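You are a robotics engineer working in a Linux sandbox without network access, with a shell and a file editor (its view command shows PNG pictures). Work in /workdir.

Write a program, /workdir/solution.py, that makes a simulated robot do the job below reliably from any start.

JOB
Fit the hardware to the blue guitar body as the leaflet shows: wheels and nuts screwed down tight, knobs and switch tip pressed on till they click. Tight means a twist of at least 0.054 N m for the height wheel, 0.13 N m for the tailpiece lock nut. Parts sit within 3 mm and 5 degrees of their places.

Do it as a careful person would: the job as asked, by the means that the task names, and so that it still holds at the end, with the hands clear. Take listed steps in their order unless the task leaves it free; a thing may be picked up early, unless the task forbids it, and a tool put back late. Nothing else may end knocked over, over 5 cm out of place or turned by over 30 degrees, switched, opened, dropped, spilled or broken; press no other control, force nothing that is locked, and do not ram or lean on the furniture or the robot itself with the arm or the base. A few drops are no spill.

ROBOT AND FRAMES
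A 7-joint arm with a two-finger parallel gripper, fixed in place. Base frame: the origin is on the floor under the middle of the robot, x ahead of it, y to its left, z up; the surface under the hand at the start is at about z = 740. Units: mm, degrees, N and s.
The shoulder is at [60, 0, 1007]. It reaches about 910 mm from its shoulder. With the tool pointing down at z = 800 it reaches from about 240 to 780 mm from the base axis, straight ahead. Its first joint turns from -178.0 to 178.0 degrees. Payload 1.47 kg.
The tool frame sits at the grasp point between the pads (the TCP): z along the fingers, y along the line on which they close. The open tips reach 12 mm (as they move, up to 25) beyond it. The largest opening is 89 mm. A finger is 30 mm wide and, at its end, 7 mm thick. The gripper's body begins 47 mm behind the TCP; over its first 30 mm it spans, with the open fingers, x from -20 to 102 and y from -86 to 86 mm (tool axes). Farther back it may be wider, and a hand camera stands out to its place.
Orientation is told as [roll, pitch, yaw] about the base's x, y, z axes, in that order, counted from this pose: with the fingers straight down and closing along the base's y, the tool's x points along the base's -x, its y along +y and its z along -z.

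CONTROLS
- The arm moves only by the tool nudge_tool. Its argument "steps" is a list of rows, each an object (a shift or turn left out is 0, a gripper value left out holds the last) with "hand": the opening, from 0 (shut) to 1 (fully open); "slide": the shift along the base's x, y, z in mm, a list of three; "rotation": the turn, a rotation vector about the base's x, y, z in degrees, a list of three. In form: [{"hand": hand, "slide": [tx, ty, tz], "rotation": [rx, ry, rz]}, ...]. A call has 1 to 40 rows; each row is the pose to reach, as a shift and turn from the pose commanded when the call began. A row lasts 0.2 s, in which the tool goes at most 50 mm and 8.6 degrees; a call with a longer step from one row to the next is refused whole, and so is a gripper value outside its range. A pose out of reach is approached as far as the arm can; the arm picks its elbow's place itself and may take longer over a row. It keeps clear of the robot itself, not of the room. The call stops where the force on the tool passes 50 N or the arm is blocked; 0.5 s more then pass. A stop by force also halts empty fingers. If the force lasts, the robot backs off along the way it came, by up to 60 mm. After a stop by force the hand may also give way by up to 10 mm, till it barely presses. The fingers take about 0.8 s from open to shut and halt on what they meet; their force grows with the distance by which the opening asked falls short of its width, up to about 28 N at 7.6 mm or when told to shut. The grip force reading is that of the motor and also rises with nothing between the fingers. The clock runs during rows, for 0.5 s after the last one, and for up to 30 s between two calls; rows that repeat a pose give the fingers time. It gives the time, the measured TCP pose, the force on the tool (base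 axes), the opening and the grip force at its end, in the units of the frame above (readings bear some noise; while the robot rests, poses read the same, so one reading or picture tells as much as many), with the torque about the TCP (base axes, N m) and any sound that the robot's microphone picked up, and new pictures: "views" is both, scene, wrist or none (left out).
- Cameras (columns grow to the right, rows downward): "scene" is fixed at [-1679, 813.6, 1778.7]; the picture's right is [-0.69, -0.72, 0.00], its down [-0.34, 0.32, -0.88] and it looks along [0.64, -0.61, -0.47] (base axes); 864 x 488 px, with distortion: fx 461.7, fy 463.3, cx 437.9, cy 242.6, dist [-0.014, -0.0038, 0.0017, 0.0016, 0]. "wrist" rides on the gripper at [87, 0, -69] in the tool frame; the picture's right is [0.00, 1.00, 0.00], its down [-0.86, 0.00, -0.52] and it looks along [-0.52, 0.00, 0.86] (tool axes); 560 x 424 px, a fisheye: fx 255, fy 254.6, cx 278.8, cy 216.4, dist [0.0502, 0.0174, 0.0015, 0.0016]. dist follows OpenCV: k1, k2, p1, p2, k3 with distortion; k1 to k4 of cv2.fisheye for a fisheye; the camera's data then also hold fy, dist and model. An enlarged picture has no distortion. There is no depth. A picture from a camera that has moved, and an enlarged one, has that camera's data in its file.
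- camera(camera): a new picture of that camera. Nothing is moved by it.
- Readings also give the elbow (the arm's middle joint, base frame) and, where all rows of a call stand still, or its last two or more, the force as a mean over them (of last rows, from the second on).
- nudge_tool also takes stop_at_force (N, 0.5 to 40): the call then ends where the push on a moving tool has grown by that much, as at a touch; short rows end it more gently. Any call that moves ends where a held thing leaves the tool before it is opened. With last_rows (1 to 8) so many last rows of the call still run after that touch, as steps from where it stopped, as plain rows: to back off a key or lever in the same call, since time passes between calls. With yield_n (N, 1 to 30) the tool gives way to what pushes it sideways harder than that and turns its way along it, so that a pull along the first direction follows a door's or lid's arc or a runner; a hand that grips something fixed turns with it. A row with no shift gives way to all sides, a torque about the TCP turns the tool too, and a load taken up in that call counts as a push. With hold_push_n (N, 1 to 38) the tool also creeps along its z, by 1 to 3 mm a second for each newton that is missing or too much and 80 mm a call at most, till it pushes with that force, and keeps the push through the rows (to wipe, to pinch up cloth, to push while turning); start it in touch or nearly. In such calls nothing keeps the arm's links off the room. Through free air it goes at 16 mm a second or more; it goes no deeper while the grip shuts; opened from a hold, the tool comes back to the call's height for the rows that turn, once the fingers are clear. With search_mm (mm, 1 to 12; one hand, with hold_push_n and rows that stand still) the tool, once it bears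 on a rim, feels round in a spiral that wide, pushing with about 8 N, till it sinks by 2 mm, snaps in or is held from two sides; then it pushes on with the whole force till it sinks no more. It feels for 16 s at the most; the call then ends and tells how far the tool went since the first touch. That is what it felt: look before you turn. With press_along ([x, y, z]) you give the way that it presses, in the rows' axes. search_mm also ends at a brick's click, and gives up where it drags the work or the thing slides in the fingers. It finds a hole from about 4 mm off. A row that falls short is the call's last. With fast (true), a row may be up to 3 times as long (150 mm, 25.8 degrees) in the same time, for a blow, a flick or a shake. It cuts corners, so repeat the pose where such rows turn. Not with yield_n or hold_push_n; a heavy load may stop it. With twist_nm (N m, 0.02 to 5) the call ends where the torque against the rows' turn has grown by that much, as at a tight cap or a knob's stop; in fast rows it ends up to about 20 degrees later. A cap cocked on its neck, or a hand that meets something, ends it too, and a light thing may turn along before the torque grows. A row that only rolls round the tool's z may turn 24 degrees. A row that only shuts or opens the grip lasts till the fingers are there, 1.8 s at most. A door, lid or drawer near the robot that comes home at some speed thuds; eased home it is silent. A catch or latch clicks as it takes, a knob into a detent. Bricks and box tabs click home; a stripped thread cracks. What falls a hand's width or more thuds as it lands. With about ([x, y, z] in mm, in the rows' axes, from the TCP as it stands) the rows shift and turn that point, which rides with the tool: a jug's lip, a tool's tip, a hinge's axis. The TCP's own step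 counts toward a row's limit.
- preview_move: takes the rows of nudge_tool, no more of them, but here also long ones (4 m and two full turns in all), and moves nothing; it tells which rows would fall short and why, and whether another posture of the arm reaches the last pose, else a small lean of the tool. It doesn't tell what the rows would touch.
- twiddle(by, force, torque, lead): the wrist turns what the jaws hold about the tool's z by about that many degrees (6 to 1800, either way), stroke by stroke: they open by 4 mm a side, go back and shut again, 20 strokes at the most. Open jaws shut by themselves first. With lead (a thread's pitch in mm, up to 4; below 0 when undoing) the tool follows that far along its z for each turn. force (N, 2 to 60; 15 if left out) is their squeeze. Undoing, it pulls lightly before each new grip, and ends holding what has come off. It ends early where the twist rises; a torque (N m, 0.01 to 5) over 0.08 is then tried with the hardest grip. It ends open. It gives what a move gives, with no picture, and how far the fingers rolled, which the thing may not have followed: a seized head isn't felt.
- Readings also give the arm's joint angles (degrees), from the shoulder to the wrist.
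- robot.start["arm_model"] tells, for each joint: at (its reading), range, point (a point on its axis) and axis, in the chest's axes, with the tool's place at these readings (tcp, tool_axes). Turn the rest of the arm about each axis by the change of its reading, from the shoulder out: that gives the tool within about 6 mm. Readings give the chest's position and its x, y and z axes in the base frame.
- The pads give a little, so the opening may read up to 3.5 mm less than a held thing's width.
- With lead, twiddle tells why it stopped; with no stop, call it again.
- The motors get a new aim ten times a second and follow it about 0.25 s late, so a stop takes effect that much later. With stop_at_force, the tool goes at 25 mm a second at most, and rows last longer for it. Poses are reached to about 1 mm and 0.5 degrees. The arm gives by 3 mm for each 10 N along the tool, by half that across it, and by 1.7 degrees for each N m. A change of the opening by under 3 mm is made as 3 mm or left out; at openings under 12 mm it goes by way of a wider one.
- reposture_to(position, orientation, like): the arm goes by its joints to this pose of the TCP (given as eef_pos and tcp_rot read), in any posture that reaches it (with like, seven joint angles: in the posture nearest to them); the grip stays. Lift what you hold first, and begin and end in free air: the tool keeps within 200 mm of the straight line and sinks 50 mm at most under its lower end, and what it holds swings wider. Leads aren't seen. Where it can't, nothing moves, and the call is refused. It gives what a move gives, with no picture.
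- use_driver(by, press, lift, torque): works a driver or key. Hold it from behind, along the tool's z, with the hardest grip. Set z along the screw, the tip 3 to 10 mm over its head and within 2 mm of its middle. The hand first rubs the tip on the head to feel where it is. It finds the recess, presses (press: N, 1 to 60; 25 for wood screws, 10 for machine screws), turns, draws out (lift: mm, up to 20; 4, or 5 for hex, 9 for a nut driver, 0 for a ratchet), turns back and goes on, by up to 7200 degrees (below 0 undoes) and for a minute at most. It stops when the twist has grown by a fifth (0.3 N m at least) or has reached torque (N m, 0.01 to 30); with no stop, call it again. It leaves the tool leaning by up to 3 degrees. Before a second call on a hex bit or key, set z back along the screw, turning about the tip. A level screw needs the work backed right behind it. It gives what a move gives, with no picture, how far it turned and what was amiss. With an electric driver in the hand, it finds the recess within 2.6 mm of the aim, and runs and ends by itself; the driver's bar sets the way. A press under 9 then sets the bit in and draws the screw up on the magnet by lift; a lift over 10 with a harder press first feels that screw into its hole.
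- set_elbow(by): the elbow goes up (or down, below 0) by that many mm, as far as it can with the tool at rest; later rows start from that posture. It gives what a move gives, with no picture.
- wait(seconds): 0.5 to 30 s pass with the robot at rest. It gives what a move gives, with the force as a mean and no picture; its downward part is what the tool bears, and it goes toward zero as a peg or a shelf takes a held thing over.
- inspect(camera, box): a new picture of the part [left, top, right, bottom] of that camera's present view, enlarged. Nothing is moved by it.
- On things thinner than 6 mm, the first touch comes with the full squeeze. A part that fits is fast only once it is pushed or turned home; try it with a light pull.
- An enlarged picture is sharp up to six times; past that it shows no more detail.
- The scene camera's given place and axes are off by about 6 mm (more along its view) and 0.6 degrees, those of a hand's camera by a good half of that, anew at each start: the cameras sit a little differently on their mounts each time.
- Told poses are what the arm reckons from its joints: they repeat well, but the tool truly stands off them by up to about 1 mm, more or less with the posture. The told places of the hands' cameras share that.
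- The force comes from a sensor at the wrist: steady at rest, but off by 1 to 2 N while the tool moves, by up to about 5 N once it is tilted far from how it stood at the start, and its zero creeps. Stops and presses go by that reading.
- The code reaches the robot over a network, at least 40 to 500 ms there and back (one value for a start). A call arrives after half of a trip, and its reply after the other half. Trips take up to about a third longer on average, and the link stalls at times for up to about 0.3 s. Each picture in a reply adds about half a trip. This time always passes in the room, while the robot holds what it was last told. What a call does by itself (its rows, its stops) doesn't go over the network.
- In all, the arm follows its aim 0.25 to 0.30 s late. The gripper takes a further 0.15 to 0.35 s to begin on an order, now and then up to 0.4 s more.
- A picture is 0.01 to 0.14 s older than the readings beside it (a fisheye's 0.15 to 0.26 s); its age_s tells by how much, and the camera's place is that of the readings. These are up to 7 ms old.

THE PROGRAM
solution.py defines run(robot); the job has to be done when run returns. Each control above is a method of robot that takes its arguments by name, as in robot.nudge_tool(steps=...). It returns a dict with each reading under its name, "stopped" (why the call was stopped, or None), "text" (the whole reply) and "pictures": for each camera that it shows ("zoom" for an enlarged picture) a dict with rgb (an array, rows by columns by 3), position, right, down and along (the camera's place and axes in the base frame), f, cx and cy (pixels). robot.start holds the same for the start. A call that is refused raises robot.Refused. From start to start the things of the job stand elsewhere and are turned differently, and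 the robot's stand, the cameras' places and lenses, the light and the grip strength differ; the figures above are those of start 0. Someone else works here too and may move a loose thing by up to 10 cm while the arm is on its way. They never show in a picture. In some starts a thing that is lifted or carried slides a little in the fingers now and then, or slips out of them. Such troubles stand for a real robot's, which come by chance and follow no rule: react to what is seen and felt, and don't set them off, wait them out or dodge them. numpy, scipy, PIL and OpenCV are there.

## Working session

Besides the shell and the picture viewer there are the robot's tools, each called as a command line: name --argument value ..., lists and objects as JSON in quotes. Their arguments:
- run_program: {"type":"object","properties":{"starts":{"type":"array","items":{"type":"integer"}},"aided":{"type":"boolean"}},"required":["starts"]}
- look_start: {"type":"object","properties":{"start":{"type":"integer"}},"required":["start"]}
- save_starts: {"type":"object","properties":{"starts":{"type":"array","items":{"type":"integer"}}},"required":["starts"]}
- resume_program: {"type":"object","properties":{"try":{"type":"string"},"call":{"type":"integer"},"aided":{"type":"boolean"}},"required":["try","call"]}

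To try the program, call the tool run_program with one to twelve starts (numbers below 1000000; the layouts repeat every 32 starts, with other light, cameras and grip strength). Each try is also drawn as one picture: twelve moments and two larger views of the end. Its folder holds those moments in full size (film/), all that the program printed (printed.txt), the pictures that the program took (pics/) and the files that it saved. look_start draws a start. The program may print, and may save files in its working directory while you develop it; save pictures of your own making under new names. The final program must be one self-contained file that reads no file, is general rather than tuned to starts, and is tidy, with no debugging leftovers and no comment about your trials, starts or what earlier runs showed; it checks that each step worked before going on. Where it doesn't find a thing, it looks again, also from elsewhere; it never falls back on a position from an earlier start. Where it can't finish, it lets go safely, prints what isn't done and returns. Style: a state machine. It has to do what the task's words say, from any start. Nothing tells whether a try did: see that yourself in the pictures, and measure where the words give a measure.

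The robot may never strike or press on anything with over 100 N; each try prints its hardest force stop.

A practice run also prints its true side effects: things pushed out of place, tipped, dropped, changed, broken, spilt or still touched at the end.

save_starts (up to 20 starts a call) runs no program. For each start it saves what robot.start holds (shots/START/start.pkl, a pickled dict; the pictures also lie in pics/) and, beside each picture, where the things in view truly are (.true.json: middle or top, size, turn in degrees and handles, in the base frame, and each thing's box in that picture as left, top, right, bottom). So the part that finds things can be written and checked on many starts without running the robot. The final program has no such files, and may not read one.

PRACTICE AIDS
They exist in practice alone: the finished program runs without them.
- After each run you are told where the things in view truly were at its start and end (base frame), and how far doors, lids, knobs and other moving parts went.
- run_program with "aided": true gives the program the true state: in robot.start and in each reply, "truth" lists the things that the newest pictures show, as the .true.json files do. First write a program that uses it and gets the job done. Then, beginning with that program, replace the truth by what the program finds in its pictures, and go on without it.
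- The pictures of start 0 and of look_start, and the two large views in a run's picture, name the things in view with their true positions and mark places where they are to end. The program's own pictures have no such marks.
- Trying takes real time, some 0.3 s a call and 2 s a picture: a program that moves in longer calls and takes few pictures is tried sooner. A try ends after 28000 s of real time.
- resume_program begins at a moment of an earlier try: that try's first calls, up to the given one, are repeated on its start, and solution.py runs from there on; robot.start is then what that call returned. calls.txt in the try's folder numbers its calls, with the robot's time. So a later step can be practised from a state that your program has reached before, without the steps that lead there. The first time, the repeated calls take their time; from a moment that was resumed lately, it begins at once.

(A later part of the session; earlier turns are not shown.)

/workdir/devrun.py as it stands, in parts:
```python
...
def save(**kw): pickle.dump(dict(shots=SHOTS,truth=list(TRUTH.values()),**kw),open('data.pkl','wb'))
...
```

View /workdir/runs/062_start3013/film.png

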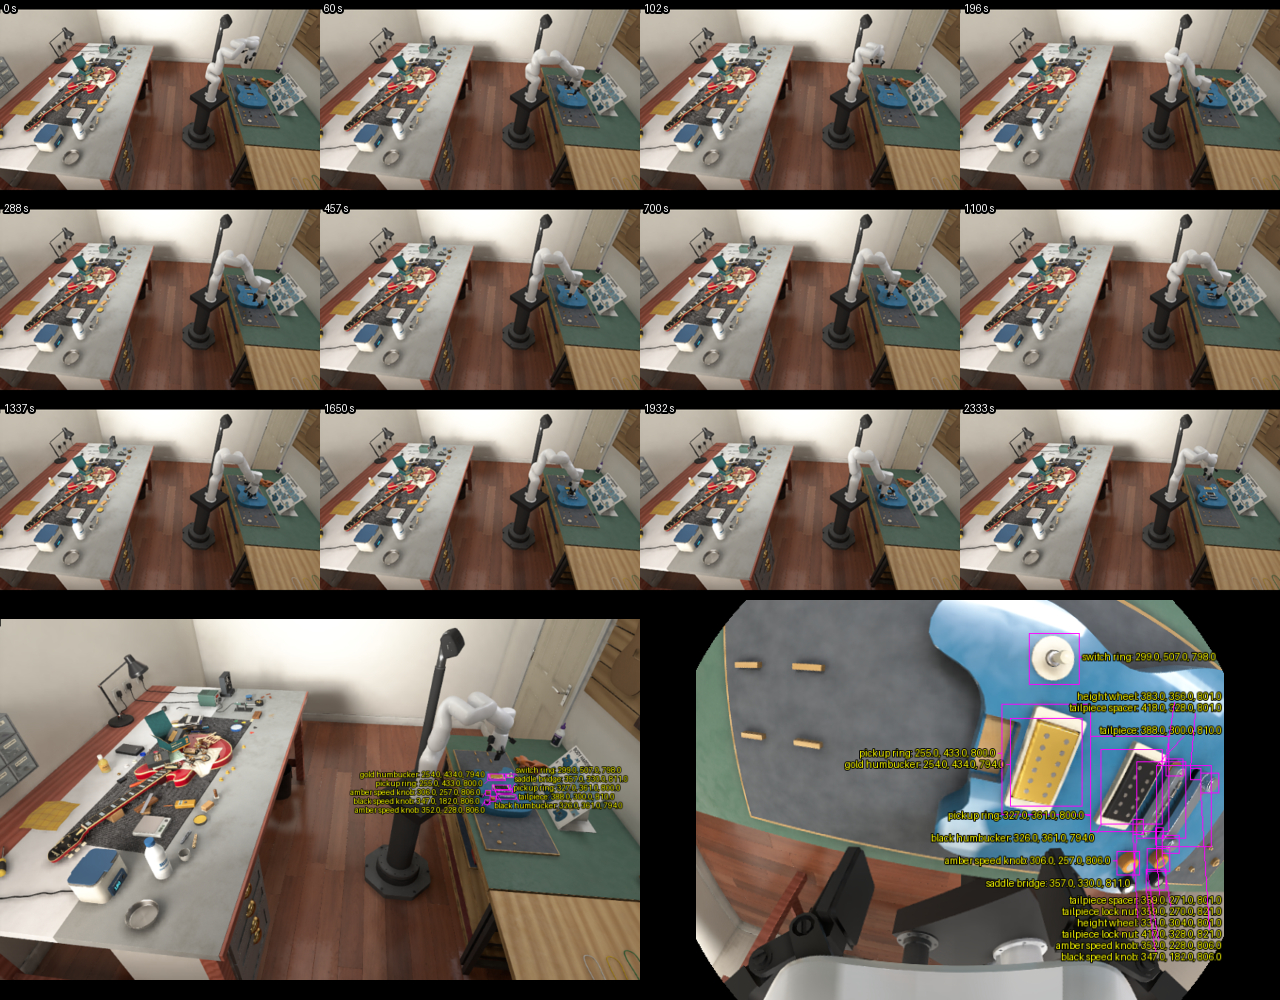

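```bash
cd /workdir && cat > t_kn.py <<'E'
import sys,glob
from PIL import Image, ImageDraw
W=200; N=16
runs=[f'/workdir/runs/062_start{s}' for s in (3013,3015,3016,3023)]
sheet=Image.new('RGB',(W*8,W*2*len(runs)))
for i,r in enumerate(runs):
    pics=sorted(glob.glob(r+'/pics/*.png'),key=lambda p:int(p.split('/')[-1].split('_')[0]))
    for k,p in enumerate(pics[-N-8:-8]):
        im=Image.open(p).convert('RGB').resize((W,W)); ImageDraw.Draw(im).text((4,4),r.split('start')[-1]+' '+p.split('/')[-1][:4],fill=(255,0,0))
        sheet.paste(im,((k%8)*W,(i*2+k//8)*W))
sheet.save('/tmp/kn.png')
E
python3 t_kn.py; sed -n 420,800p solution.py
```

```text
    pitch: spacing of its edge points; tint: how much redder than blue it may look;
    waist: height at which the jaws meet it; tips: height of the finger tips when it is held upright;
    beneath: solids that do not show from above.
    """

    def __init__(self, name, solids, marks, pitch, waist, tips, tint=GREY, beneath=()):
        self.name, self.pitch, self.waist, self.tips, self.tint = name, pitch, waist, tips, tint
        self.solids = [*solids, *beneath]
        self.edges = joined([s.edges(pitch) for s in solids] + marks)
        self.hull = np.vstack([s.hull() for s in self.solids])
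        self.half, self.height = self.hull[:, :2].max(0), self.hull[:, 2].max()
        self.middle = Z * self.height / 2
        self.radius = np.linalg.norm(self.hull - self.middle, axis=1).max()
        self.round = not solids[0].half.any()

    def distance(self, points):
        return np.min([s.distance(points) for s in self.solids], 0)


def eased(radius, height, edge, half):
    """A solid whose upper and lower edges are rounded."""
    lower = [(radius - edge + 0.01, 0, 0), (radius - 0.3 * edge, 0.3 * edge, 0.4), (radius, edge, 0)]
    return Solid(lower + [(r, height - z, crease) for r, z, crease in lower[::-1]], half, sides=16)


def bore(radius, height=0.0, y=0.0):
    """The mouth of a hole, in a part's foot or at a height in its top."""
    return marking((0, y, height), radius, facing=1 if height else -1, pitch=0.8 if y == 0 else 1.2)


def bores(spacing, radius, height):
    return [bore(radius, z, y) for y in (-spacing, spacing) for z in (0, height)]


def knob(name, tint):
    return Kind(name, [Solid([(12.5, 0, 1), (11.9, 12.5, 0.4), (10.6, 14, 0.4)])],
                [marking((0, 0, 14.2), 7), bore(3.3)], 1.3, 6.5, 3.0, tint)


def humbucker(name, tint):
    poles = [marking((x, y, 26.5), 2.3) for x in (-9, 9) for y in range(-25, 26, 10)]
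    return Kind(name, [eased(2.2, 26.2, 2.2, (16.75, 32.75))], poles, 2.0, 13, 15, tint)


SADDLES = [Solid([(0.1, 10.1, 0), (0.1, 13.3, 0.7)], (1.2, 4.1), (0, 10.4 * (i - 2.5), 0), 4) for i in range(6)]
SPACER = Kind("spacer", [Solid([(6.5, 0, 1), (6.5, 7.6, 1)])], [bore(3.3), bore(3.3, 7.6)], 0.9, 3.8, 1.0)
WHEEL = Kind("height wheel", [Solid([(8.85, 2.5, 1), (8.85, 6.8, 1)])], [bore(4.5), bore(2.3), bore(2.3, 6.8)],
             1.0, 4.6, 0.0, YELLOW, beneath=[Solid([(4.5, 0, 1), (4.5, 2.5, 0)])])
TAILPIECE = Kind("tailpiece", [eased(8.9, 11, 1.0, (0, 41))], bores(41, 3.8, 11), 2.0, 5.5, 1.5)
BRIDGE = Kind("bridge", [eased(6.4, 10.1, 0.7, (0, 36.6)), *SADDLES], bores(37, 2.6, 10.1), 1.8, 5, 1.3)
NUT = Kind("lock nut", [Solid([(8.35, 0, 1), (8.35, 9, 0.5), (7.7, 9.1, 0), (7.6, 10.3, 0), (7, 11, 1)])],
           [bore(3.2)], 1.0, 4.8, 2.2)
BLACK_HUMBUCKER, GOLD_HUMBUCKER = humbucker("black humbucker", GREY), humbucker("gold humbucker", YELLOW)
PICKUP_RING = Kind("pickup ring", [Solid([(2, 0, 1), (2, 6.7, 1)], (21, 43.5))],
                   [marking((0, 0, z), 0.01, (19.5, 35.4), 1 if z else -1, 2.0) for z in (0, 6.7)], 2.0, 3.3, 0.8, ANY_TINT)
AMBER_KNOB, BLACK_KNOB = knob("amber knob", YELLOW), knob("black knob", GREY)
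SWITCH_RING = Kind("switch ring", [Solid([(17, 0, 0.3), (17, 1.6, 1)])], [bore(6.5), bore(6.5, 1.6)], 1.5, 0.8, -2.8, CREAM)
SWITCH_TIP = Kind("switch tip", [Solid([(3.85, 0, 1), (5, 11.2, 0), (4, 14.8, 0), (1.8, 16, 0)])],
                  [bore(2.1)], 0.7, 9.5, 4.0, CREAM)
TIP_LYING_HEIGHT, TIP_LYING_TILT = 4.8, 88.7

# Kinds of the same shape; kinds that are the same either way up; kinds that may lie so low that the fingers go to the ground.
SHAPES = [[SPACER], [WHEEL], [NUT], [SWITCH_TIP], [SWITCH_RING], [AMBER_KNOB, BLACK_KNOB],
          [TAILPIECE], [BRIDGE], [PICKUP_RING], [GOLD_HUMBUCKER, BLACK_HUMBUCKER]]
REVERSIBLE = [SPACER, TAILPIECE, PICKUP_RING, SWITCH_RING]
LOW_KINDS = [WHEEL, SWITCH_RING, SWITCH_TIP]


class Step(NamedTuple):
    """A part's place, and the heights of its foot over the body: clear of its pin or rim, caught on it, and home.

    snug: the height to which it slides, if it has to be screwed (with a lead, to a torque) or pressed from there.
    """
    kind: Kind
    at: tuple
    clear: float
    caught: float
    home: float
    snug: float = None
    lead: float = 0.0
    torque: float = 0.0
    clicks: bool = False


# In the leaflet's order.
STEPS = [*(Step(SPACER, at, 26, 23.5, 0) for at in STUDS),
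         *(Step(WHEEL, at, 19, 16.5, 0, snug=2.5, lead=0.7, torque=0.054) for at in POSTS),
         Step(TAILPIECE, (99, 0), 26, 23, 7.6),
         Step(BRIDGE, (55, 0), 19, 16, 6.8),
         *(Step(NUT, at, 26, 25.1, 18.5, snug=24.5, lead=1.0, torque=0.13) for at in STUDS),
         Step(BLACK_HUMBUCKER, BRIDGE_CAVITY, 0, -3.5, -15.8),
         Step(GOLD_HUMBUCKER, NECK_CAVITY, 0, -3.5, -15.8),
         *(Step(PICKUP_RING, at, 10.4, 7, 0) for at in (BRIDGE_CAVITY, NECK_CAVITY)),
         *(Step(AMBER_KNOB, at, 11, 8.5, 2.6, snug=3.6, clicks=True) for at in INNER_POTS),
         *(Step(BLACK_KNOB, at, 11, 8.5, 2.6, snug=3.6, clicks=True) for at in OUTER_POTS),
         Step(SWITCH_RING, SWITCH, 6, 4.7, 0),
         Step(SWITCH_TIP, SWITCH, 22, 19.5, 12, snug=17, clicks=True)]

# The work board's stands: place, the parts that wait on them, and the stand itself.
STAND_HEIGHT = 8.0
PEG = [Solid([(5, 0, 0), (5, 8, 1)]), Solid([(2, 8, 0), (2, 12, 1)])]
RAILS = [block((-19, y - 3, 0), (19, y + 3, 8)) for y in (-41, 41)]
STANDS = [((275, -125), WHEEL, PEG), ((330, -125), WHEEL, PEG), ((275, -68), SPACER, PEG), ((330, -68), SPACER, PEG),
          ((400, -100), SWITCH_RING, [Solid([(11, 0, 0), (11, 8, 1)]), Solid([(5.5, 8, 0), (5.5, 12, 1)])]),
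          ((400, -25), None, [Solid([(6, 0, 0), (6, 8, 1)]), Solid([(1.5, 8, 0), (1.5, 12, 1)])]),
          ((-325, 0), PICKUP_RING, RAILS), ((-405, 0), PICKUP_RING, RAILS)]


def body_edges():
    """Edges of the bare body: its outline, and its exact features."""
    path = np.column_stack([BODY_OUTLINE, np.zeros(len(BODY_OUTLINE))])
    outline = swept_edges(path, 0 * path, [(0, -BODY_HEIGHT, 0), (0, -1.5, 1)], 5.0)
    cavities = [marking((*at, -0.15), 0.5, np.subtract(CAVITY_HALF, 0.5), pitch=2.0) for at in (NECK_CAVITY, BRIDGE_CAVITY)]
    fittings = [s.edges(1.0).placed(Pose((*at, 0))) for at, solids in FITTINGS for s in solids]
    return outline, joined(cavities + fittings)


OUTLINE_EDGES, EXACT_EDGES = body_edges()
BOARD_EDGES = (Solid([(0.01, -BOARD_HEIGHT, 1), (0.01, 0, 1)], BOARD_HALF, sides=4).edges(2.0)
               + marking((0, 0, 0), 0.01, np.subtract(BOARD_HALF, BOARD_RIM), pitch=2.0))


# ---------------------------------------------------------------- the arm and its hand

FINGERS_DOWN = np.diag([-1.0, 1.0, -1.0])
FULL_OPENING = 88.9
PAD_SETBACK = 1.5
REST = np.array([0.0, 0, 0, 105, 0, 75, 0])


def tip_reach(opening):
    """How far the finger tips stand beyond the TCP; they swing on links."""
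    return math.sqrt(55.0 ** 2 - (opening / 2 - 9) ** 2) - 29.9


def hand_axes(yaw, lean=(0, 0, 0)):
    """Tool axes with the camera's side towards a bearing, then leaned by a rotation vector in degrees."""
    return spin(np.radians(lean)) @ turn(Z, yaw + 180) @ FINGERS_DOWN


def yaw_and_lean(R):
    lean = swing(-Z, R[:, 2])
    return bearing(lean.T @ R[:, 0]), turn_vector(lean)


def hand_boxes(opening):
    """The hand as boxes (low corner, high corner) in tool axes: each finger from its tip up, then the rest."""
    tip, y = tip_reach(opening), opening / 2
    finger = [((-15, y, tip - 40), (15, y + 2, tip - PAD_SETBACK)), ((-16, y + 2, tip - 42), (16, y + 7, tip)),
              ((-9, y + 7, tip - 36), (9, y + 14, tip - 6.5)), ((-18, y + 1, tip - 54), (18, y + 24, tip - 36)),
              ((-18, min(y + 1, 12), -77), (18, y + 41, tip - 50))]
    mirrored = [((low[0], -high[1], low[2]), (high[0], -low[1], high[2])) for low, high in finger]
    rest = [((-20, -48, -77), (102, 48, -47)), ((-54, -58, -150), (106, 58, -77)), ((-46, -46, -290), (46, 46, -150))]
    return np.array(finger + mirrored + rest, float)


def behind_hand(points, eye, opening):
    """Which points (tool axes) the fingers or the palm hide from an eye."""
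    boxes = np.vstack([hand_boxes(opening)[:10], [((-20, -48, -77), (20, 48, -47))]])
    rays = (points - eye)[..., None, :]
    rays = np.where(np.abs(rays) < 1e-9, 1e-9, rays)
    a, b = (boxes[:, 0] - eye) / rays, (boxes[:, 1] - eye) / rays
    enter, leave = np.minimum(a, b).max(-1), np.maximum(a, b).min(-1)
    return ((enter < leave) & (enter < 1) & (leave > 0)).any(-1)


def finger_edges(opening):
    """The sides of the finger ends as the hand's camera sees them, in tool axes."""
    tip, rows = tip_reach(opening), []
    for side in (1, -1):
        for x, y, low, high in ((15, 6.8, -10, -3), (-15, 0.2, -28, -4)):
            faces = (X, side * Y) if x > 0 else (-X, -side * Y)
            rows += [[x, side * (opening / 2 + y), tip + z, *Z, *faces[0], *faces[1], 0] for z in np.linspace(low, high, 15)]
    return Edges(rows)


def box_points(low, high, spacing):
    """Points on the faces of a box."""
    ticks = [np.linspace(a, b, int((b - a) / spacing) + 2) for a, b in zip(low, high)]
    grid = np.stack(np.meshgrid(*ticks), -1).reshape(-1, 3)
    return grid[(np.isclose(grid, low) | np.isclose(grid, high)).any(1)]


@functools.lru_cache(maxsize=None)
def hand_points(opening):
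    """Points on the finger ends, and points on the rest of the hand."""
    boxes = hand_boxes(opening)
    ends = [0, 1, 2, 5, 6, 7]
    return (np.vstack([box_points(*boxes[i], 3.5) for i in ends]),
            np.vstack([box_points(*box, 14) for i, box in enumerate(boxes) if i not in ends]))


class Trouble(Exception):
    """A step did not work as planned."""


class Arm:
    """Moves the tool, and knows which poses the joints allow."""

    def __init__(self, robot):
        self.robot = robot
        model = robot.start["arm_model"]
        chest = Pose(robot.start["chest position"], np.array(robot.start["chest axes"]).T)
        self.zero, self.limits = np.array(model["at"]), np.array(model["range"])
        self.points, self.axes = chest @ np.array(model["point"]), unit(np.array(model["axis"]) @ chest.R.T)
        self.shoulder = self.points[1]
        self.bias, self.clicks = np.zeros(3), 0
        self.note(robot.start, Pose())
        self.home = self.tool

    def note(self, reply, aim):
        """Takes in a reply. The tool lands within a millimetre of its aim; a larger gap means that the aim has moved."""
        axes = Rotation.from_euler("xyz", reply["tcp_rot"], degrees=True).as_matrix() @ FINGERS_DOWN
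        self.tool = Pose(reply["eef_pos"] - self.bias, axes)
        shift, twist = self.tool.p - aim.p, turn_vector(axes @ aim.R.T)
        shift *= np.where(np.abs(shift) > 1.1, 1, 0.2)
        twist *= 1 if np.abs(twist).max() > 0.7 else 0.2
        self.aim = Pose(aim.p + shift, spin(np.radians(twist)) @ aim.R)
        self.joints, self.opening = np.array(reply["joint angles"]), reply["gripper_width"]
        self.force, self.torque = np.array(reply["contact_force"]), np.array(reply["wrist_torque"])
        self.stopped = reply["stopped"]
        self.clicks += any(line.startswith("heard") and ("snap" in line or "click" in line) for line in reply["text"].splitlines())

    def chain(self, joints):
        """The tool's pose, and the joints' points and axes, at given readings."""
        link, points, axes = Pose(), [], []
        for point, axis, change in zip(self.points, self.axes, np.radians(joints - self.zero)):
            points.append(link @ point)
            axes.append(link.R @ axis)
            R = spin(axis * change)
            link = link @ Pose(point - R @ point, R)
        return link @ self.home, np.array(points), np.array(axes)

    def azimuth(self, point):
        return bearing(point - self.shoulder)

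    def roll_of(self, pose):
        """About the last joint's reading for a pose."""
        return wrap(self.azimuth(pose.p - 247 * pose.axis) - yaw_and_lean(pose.R)[0])

    def posture(self, pose, margin=6.0):
        """Joint readings for a pose with the elbow up and room to spare, or None."""
        if np.linalg.norm(pose.p - 247 * pose.axis - self.shoulder) > 725:
            return None
        q = REST + [self.azimuth(pose.p - 247 * pose.axis), 0, 0, 0, 0, 0, self.roll_of(pose)]
        freedom = np.array([1, 1, 0.02, 1, 1, 1, 1])
        for _ in range(25):
            tool, points, axes = self.chain(q)
            error = np.r_[pose.p - tool.p, 200 * cv2.Rodrigues(pose.R @ tool.R.T)[0].ravel()]
            if np.linalg.norm(error) < 1:
                spare = np.minimum(q - self.limits[:, 0], self.limits[:, 1] - q).min()
                bent = np.linalg.norm(points[5] - self.shoulder) < 647 - 0.4 * margin
                return q if spare > margin and bent and q[5] > 12 else None
            J = np.vstack([np.cross(axes, tool.p - points).T, 200 * axes.T])
            step = np.degrees(freedom * (J.T @ np.linalg.solve(J * freedom @ J.T + 50 * np.eye(6), error)))
            q += step * min(1, 25 / np.abs(step).max())
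        return None

    def twist(self, start, end):
        """The turn about the upright between two poses: a small one directly, others the way that the last joint allows."""
        direct = wrap(yaw_and_lean(end.R)[0] - yaw_and_lean(start.R)[0])
        sweep = wrap(self.azimuth(end.p - 247 * end.axis) - self.azimuth(start.p - 247 * start.axis))
        near = self.joints[6] if start is self.aim else 0
        return direct if abs(direct) < 15 else sweep - self.roll_of(end) + near + wrap(self.roll_of(start) - near)

    def between(self, start, end, share):
        """A pose on the straight way between two."""
        (yaw, lean0), (_, lean1) = yaw_and_lean(start.R), yaw_and_lean(end.R)
        axes = hand_axes(yaw + share * self.twist(start, end), lean0 + share * (lean1 - lean0))
        return Pose(start.p + share * (end.p - start.p), axes)

    def route(self, goal):
        """Poses close together from the tool to a goal. If the hand has to lean much, each joint turns evenly.

        On a straight way the wrist could come to stand straight, and the arm would then twist itself.
        """
        ends = [self.posture(pose, 0) for pose in (self.aim, goal)] if angle(self.aim.axis, goal.axis) > 20 else [None]
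        if any(joints is None for joints in ends):
            count = int(np.linalg.norm(goal.p - self.aim.p) / 12 + abs(self.twist(self.aim, goal)) / 4.5) + 2
            return [self.between(self.aim, goal, i / count) for i in range(count + 1)]
        count = int(np.linalg.norm(goal.p - self.aim.p) / 12 + np.abs(ends[1] - ends[0]).max() / 6) + 2
        return [self.aim, *(self.chain(joints)[0] for joints in np.linspace(*ends, count + 1)[1:-1]), goal]

    def way(self, poses, stride=40.0):
        """Poses a row apart that lead from the tool through the given ones."""
        rows = [self.aim]
        for end in poses:
            start = rows[-1]
            fine = [self.between(start, end, share) for share in np.linspace(0, 1, 5)]
            turned = sum(np.linalg.norm(turn_vector(b.R @ a.R.T)) for a, b in zip(fine, fine[1:]))
            count = math.ceil(max(np.linalg.norm(end.p - start.p) / stride, turned / 7.5, 1))
            rows += [self.between(start, end, (i + 1) / count) for i in range(count)]
        return rows[1:]

    def send(self, poses, opening=None, **options):
        """One call, with a row for each pose."""
        start = self.aim
        rows = [{"slide": (pose.p - start.p).tolist(), "rotation": turn_vector(pose.R @ start.R.T).tolist()} for pose in poses]
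        if opening is not None:
            rows[0]["hand"] = float(np.clip(opening / FULL_OPENING, 0, 1))
        self.note(self.robot.nudge_tool(steps=rows, **options), poses[-1])

    def move(self, *poses, opening=None, stride=40.0):
        """Goes through poses in free air."""
        left = self.way(poses, stride)
        while left:
            count = 1
            while count < min(len(left), 39) and np.linalg.norm(turn_vector(left[count].R @ self.aim.R.T)) < 170:
                count += 1
            goal = left[count - 1]
            self.send(left[:count] + [goal], opening)
            if self.stopped or np.linalg.norm(self.tool.p - goal.p) > 8 or np.linalg.norm(turn_vector(self.tool.R @ goal.R.T)) > 5:
                raise Trouble(f"the arm did not get where it was sent ({self.stopped})")
            left, opening = left[count:], None

    def reach(self, pose):
        """Makes a short move in free air, and makes it again if the tool lands beside the pose."""
        for _ in range(3):
            self.move(pose, stride=3)
            if np.abs(self.tool.p - pose.p).max() < 0.65:
                break
            self.aim = Pose(self.tool.p, self.aim.R)

    def raise_elbow(self):
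        """Rolls of the tool make the elbow sink sideways; this brings it back up."""
        upright = self.posture(self.tool, 0)
        if upright is not None and np.abs(self.joints - upright)[[2, 4]].max() > 20 and abs(self.joints[2]) < 90:
            self.note(self.robot.set_elbow(by=300), self.aim)

    def untangle(self):
        """If the joints have strayed from their usual posture, lifts the hand and turns them back, step by step."""
        self.raise_elbow()
        usual = self.posture(self.tool, 0)
        if usual is not None and np.abs(self.joints - usual).max() < 90:
            return
        with contextlib.suppress(Trouble):
            self.move(Pose([*self.tool.p[:2], max(self.tool.p[2], self.shoulder[2] - 40)], self.tool.R))
        facing = np.clip(self.azimuth(self.tool.p), -50, 50)
        raised = np.where([0, 1, 0, 1, 0, 0, 0], REST, self.joints)
        for joints in [*np.linspace(self.joints, raised, 4)[1:], *np.linspace(raised, REST, 6)[1:]]:
            joints[0] += wrap(facing - self.azimuth(self.chain(joints)[1][5]))
            pose = self.chain(joints)[0]
            angles = Rotation.from_matrix(pose.R @ FINGERS_DOWN.T).as_euler("xyz", degrees=True)
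            with contextlib.suppress(self.robot.Refused):
                self.note(self.robot.reposture_to(position=pose.p.tolist(), orientation=angles.tolist(), like=joints.tolist()), pose)

    def grip(self, opening):
        self.send([self.aim] * 3, opening)

    def feel(self, shift, force, stride=1.0, twist=0.0, about=None):
        """Moves by a shift till something pushes back; tells whether it did. twist: degrees about an upright through a point."""
        count = int(np.clip(math.ceil(np.linalg.norm(shift) / stride), 1, 40))
        shares = (np.arange(count) + 1) / count
        about = self.aim.p if about is None else about
        self.send([self.aim.turned(turn(Z, twist * s), about).shifted(shift * s) for s in shares], stop_at_force=force)
        return bool(self.stopped)

    def twiddle(self, **options):
        """Turns what the jaws hold; tells how many degrees the fingers rolled."""
        reply = self.robot.twiddle(**options)
        self.note(reply, self.aim)
        return abs(reply["fingers rolled"])

    def pull_tight(self):
        """Shuts the jaws, rolls them clockwise and opens them again. Tells the greatest twist that was held against them."""
        opening, slack, twists = self.opening, self.torque[2], []
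        self.grip(0)
        for _ in range(8):
            self.send([self.aim.turned(turn(-Z, degrees), self.aim.p) for degrees in (2, 4, 6)])
            twists.append(self.torque[2])
        self.grip(opening)
        return max(twists) - np.mean([slack, self.torque[2]])


# ---------------------------------------------------------------- what stands where

MAP_LOW, MAP_SIZE = np.array([-700.0, -400.0]), (1400, 1000)
LEAFLET_HALF, LEAFLET_RISE, LEAFLET_RUN, LEAFLET_DEPTH = 210.0, 265.0, 150.0, 195.0
```

View /tmp/kn.png

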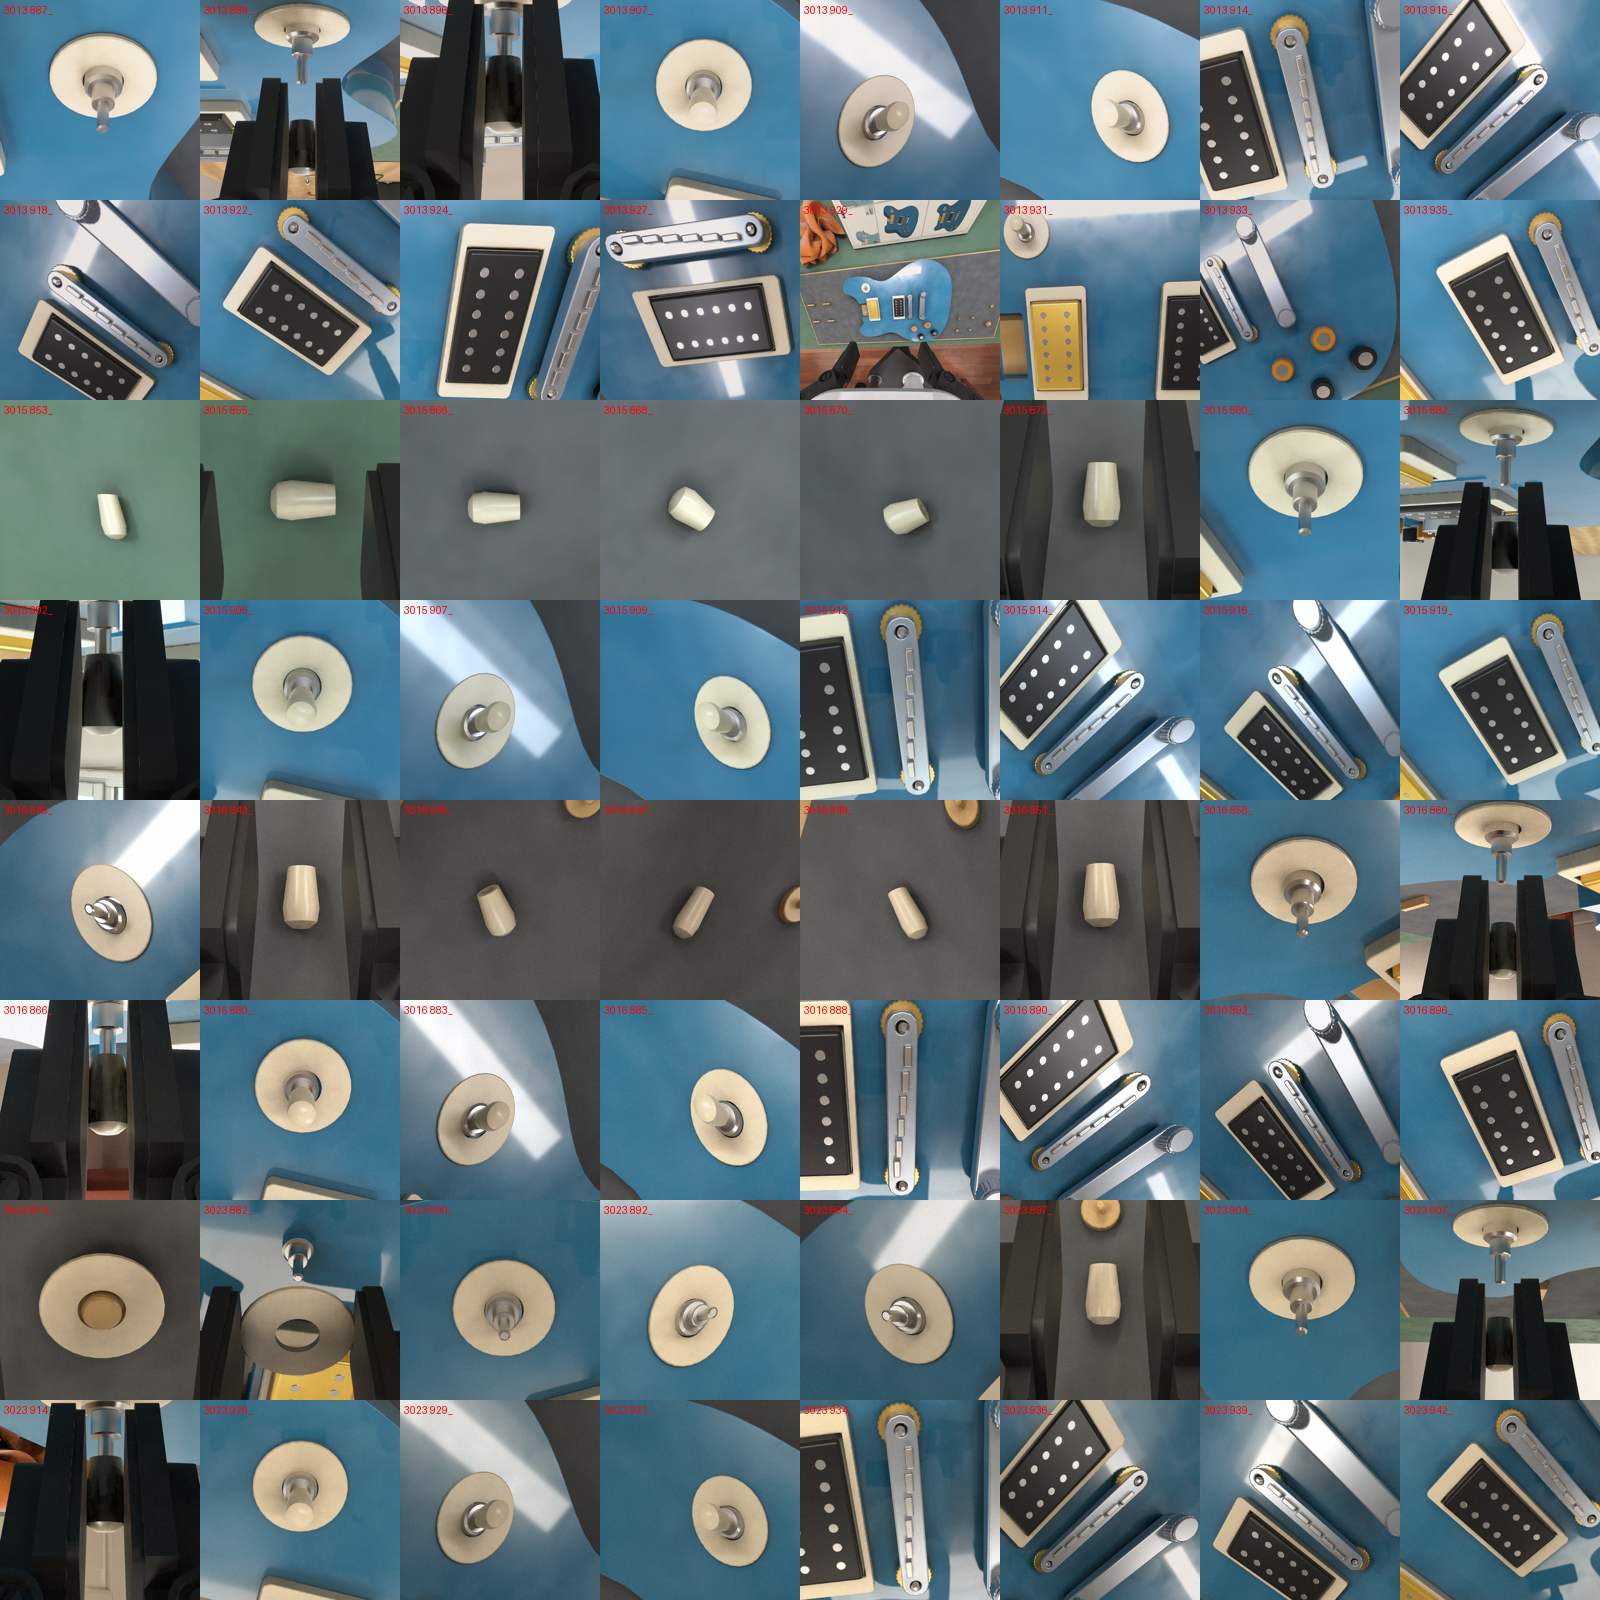

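```bash
cd /workdir && cat > t_kn.py <<'E'
import sys,glob
from PIL import Image, ImageDraw
W=200
runs=[f'/workdir/runs/062_start{s}' for s in (3015,3016,3023)]
sheet=Image.new('RGB',(W*8,W*2*len(runs)))
for i,r in enumerate(runs):
    pics=sorted(glob.glob(r+'/pics/*.png'),key=lambda p:int(p.split('/')[-1].split('_')[0]))
    off={0:(-48,-32),1:(-42,-26),2:(-40,-24)}[i]
    for k,p in enumerate(pics[off[0]:off[1]]):
        im=Image.open(p).convert('RGB').resize((W,W)); ImageDraw.Draw(im).text((4,4),r.split('start')[-1]+' '+p.split('/')[-1][:4],fill=(255,0,0))
        sheet.paste(im,((k%8)*W,(i*2+k//8)*W))
sheet.save('/tmp/kn.png')
E
python3 t_kn.py; grep -n "^class \|    def \|^def " solution.py | sed -n '95,260p'
```

```text
801:class Part:
807:    def __init__(self, kind, pose, fresh=False):
810:    def hides(self, points, eye):
815:    def centre(self):
819:class Relief:
822:    def __init__(self, board, heights):
825:    def cells(self, points):
828:    def at(self, points, margin=0):
836:    def clearance(self, points, margin=0):
839:    def fill(self, outline, height):
842:    def add(self, solid, pose):
857:    def hides(self, points, eye):
864:def level(outline, z=0.0):
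868:def rectangle(half, at=(0, 0), z=0.0):
872:class World:
878:    def __init__(self, body):
886:    def bench(self):
889:    def parts_on_stands(self):
893:    def missing(self, kinds):
897:    def add(self, part):
902:    def move_body(self, body):
908:    def ground(self):
912:    def relief(self, without=(), pins=True):
934:def behind(relief=None, held=None):
936:    def hidden(points, view):
946:def hand_clearance(relief, tool, opening, margin=1):
958:class Eyes:
961:    def __init__(self, robot, arm):
970:    def fisheye(self, local):
977:    def in_sight(self, tool, points, opening):
984:    def stance(self, relief, eye, points, opening=FULL_OPENING):
1001:    def shoot(self, points):
1011:def ball(centre, radius):
1015:def travel(arm, relief, goal, opening=None, load=None, land=True):
1021:    def lack(pose):
1047:def rough_body(rgb, project):
1067:def calibrate(body, views):
1090:def patch(frame, u, v, z=0.0):
1095:def leaflet_edge(world, view):
1128:def unexplained(world, view, middle, half, on_body):
1150:def off_colour(colours, surfaces):
1160:def without_lines(marks):
1168:def likeliest_cluster(points):
1188:def resting_axes(kind, slopes):
1198:def slopes_near(world, spot, radius):
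1209:def has_tint(kind, pose, views):
1219:def match(kind, pose, views, hidden):
1225:def settle(world, kind, pose, views, hidden):
1243:def refine(kind, pose, views, hidden):
1248:def recognise(world, views, spot, reach, shapes):
1284:def follow(edges, pose, view, search, slack, hidden, axes=np.eye(3)):
1300:class Scout:
1303:    def __init__(self, robot, arm, eyes):
1307:    def look(self, eye, points, relief=None):
1320:    def find_body(self):
1341:    def true_camera(self):
1373:    def find_leaflet(self):
1382:    def follow_body(self):
1398:    def views_round(self, centre, radius, without=()):
1413:    def examine(self, spot, size):
1423:    def look_at_stands(self, kind):
1430:    def locate(self, part):
1447:    def search(self, zones, on_body, kinds):
1498:class Grasp(NamedTuple):
1511:class Push(NamedTuple):
1518:def way_in(axes):
1523:def pinches(part):
1541:def ways_down(kind, axes, width):
1566:def grip_cost(kind, axes, offsets):
1577:def drop_cost(drop):
1581:def cheapest_first(choices):
1586:class Planner:
1592:    def __init__(self, arm, eyes, world, part, step, shunned, margin):
1597:    def arm_fits(self, tool):
1612:    def room_for(self, tool, opening, least=0.5):
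1618:    def grasp(self, part, axes, line, width, offset):
1634:    def approaches(self, part, pitches):
1645:    def direct_grasp(self, part=None):
1669:    def hold_at(self, grasp):
1682:    def staging_grasp(self):
1701:    def wall_grasp(self):
1718:    def staging_pose(self, grasp):
1734:    def takes_tip(self, pose):
1740:    def free_spots(self):
1762:    def shove(self):
1781:    def topple(self):
1795:    def first_free(self, pushes, opening):
1815:class State(enum.Enum):
1838:class Fitter:
1841:    def __init__(self, robot):
1850:    def run(self, state=State.FIND_BODY):
1867:    def world(self):
1870:    def planner(self, margin=1):
1873:    def loose(self, kind):
1876:    def jaws_full(self):
1880:    def foot_height(self):
1884:    def tool_for(self, height, aside=(0, 0), twist=0.0):
1891:    def carry(self, tool):
1901:    def let_go(self, spare):
1908:    def draw_back(self):
1912:    def descend(self, tool, force):
1919:    def beneath(self):
1925:    def find_body(self):
1929:    def true_camera(self):
1933:    def survey(self):
1941:    def next_step(self):
1948:    def locate(self):
1957:    def search(self):
1972:    def plan(self):
1991:    def make_room(self):
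2006:    def shove(self):
2018:    def pick(self):
2042:    def has_moved(self, view):
2052:    def restage(self):
2067:    def hover(self):
2090:    def sight_part(self, view):
2107:    def sight_place(self, views):
2129:    def poke(self, aside, height):
2147:    def insert(self):
2181:    def screw(self):
2187:        def at(foot):
2211:    def press(self):
2233:    def rest_of_step(self):
2247:    def check(self):
2277:    def inspect(self):
2287:    def free_hand(self):
2304:    def recover(self):
2319:    def give_up(self):
2333:def run(robot):
```

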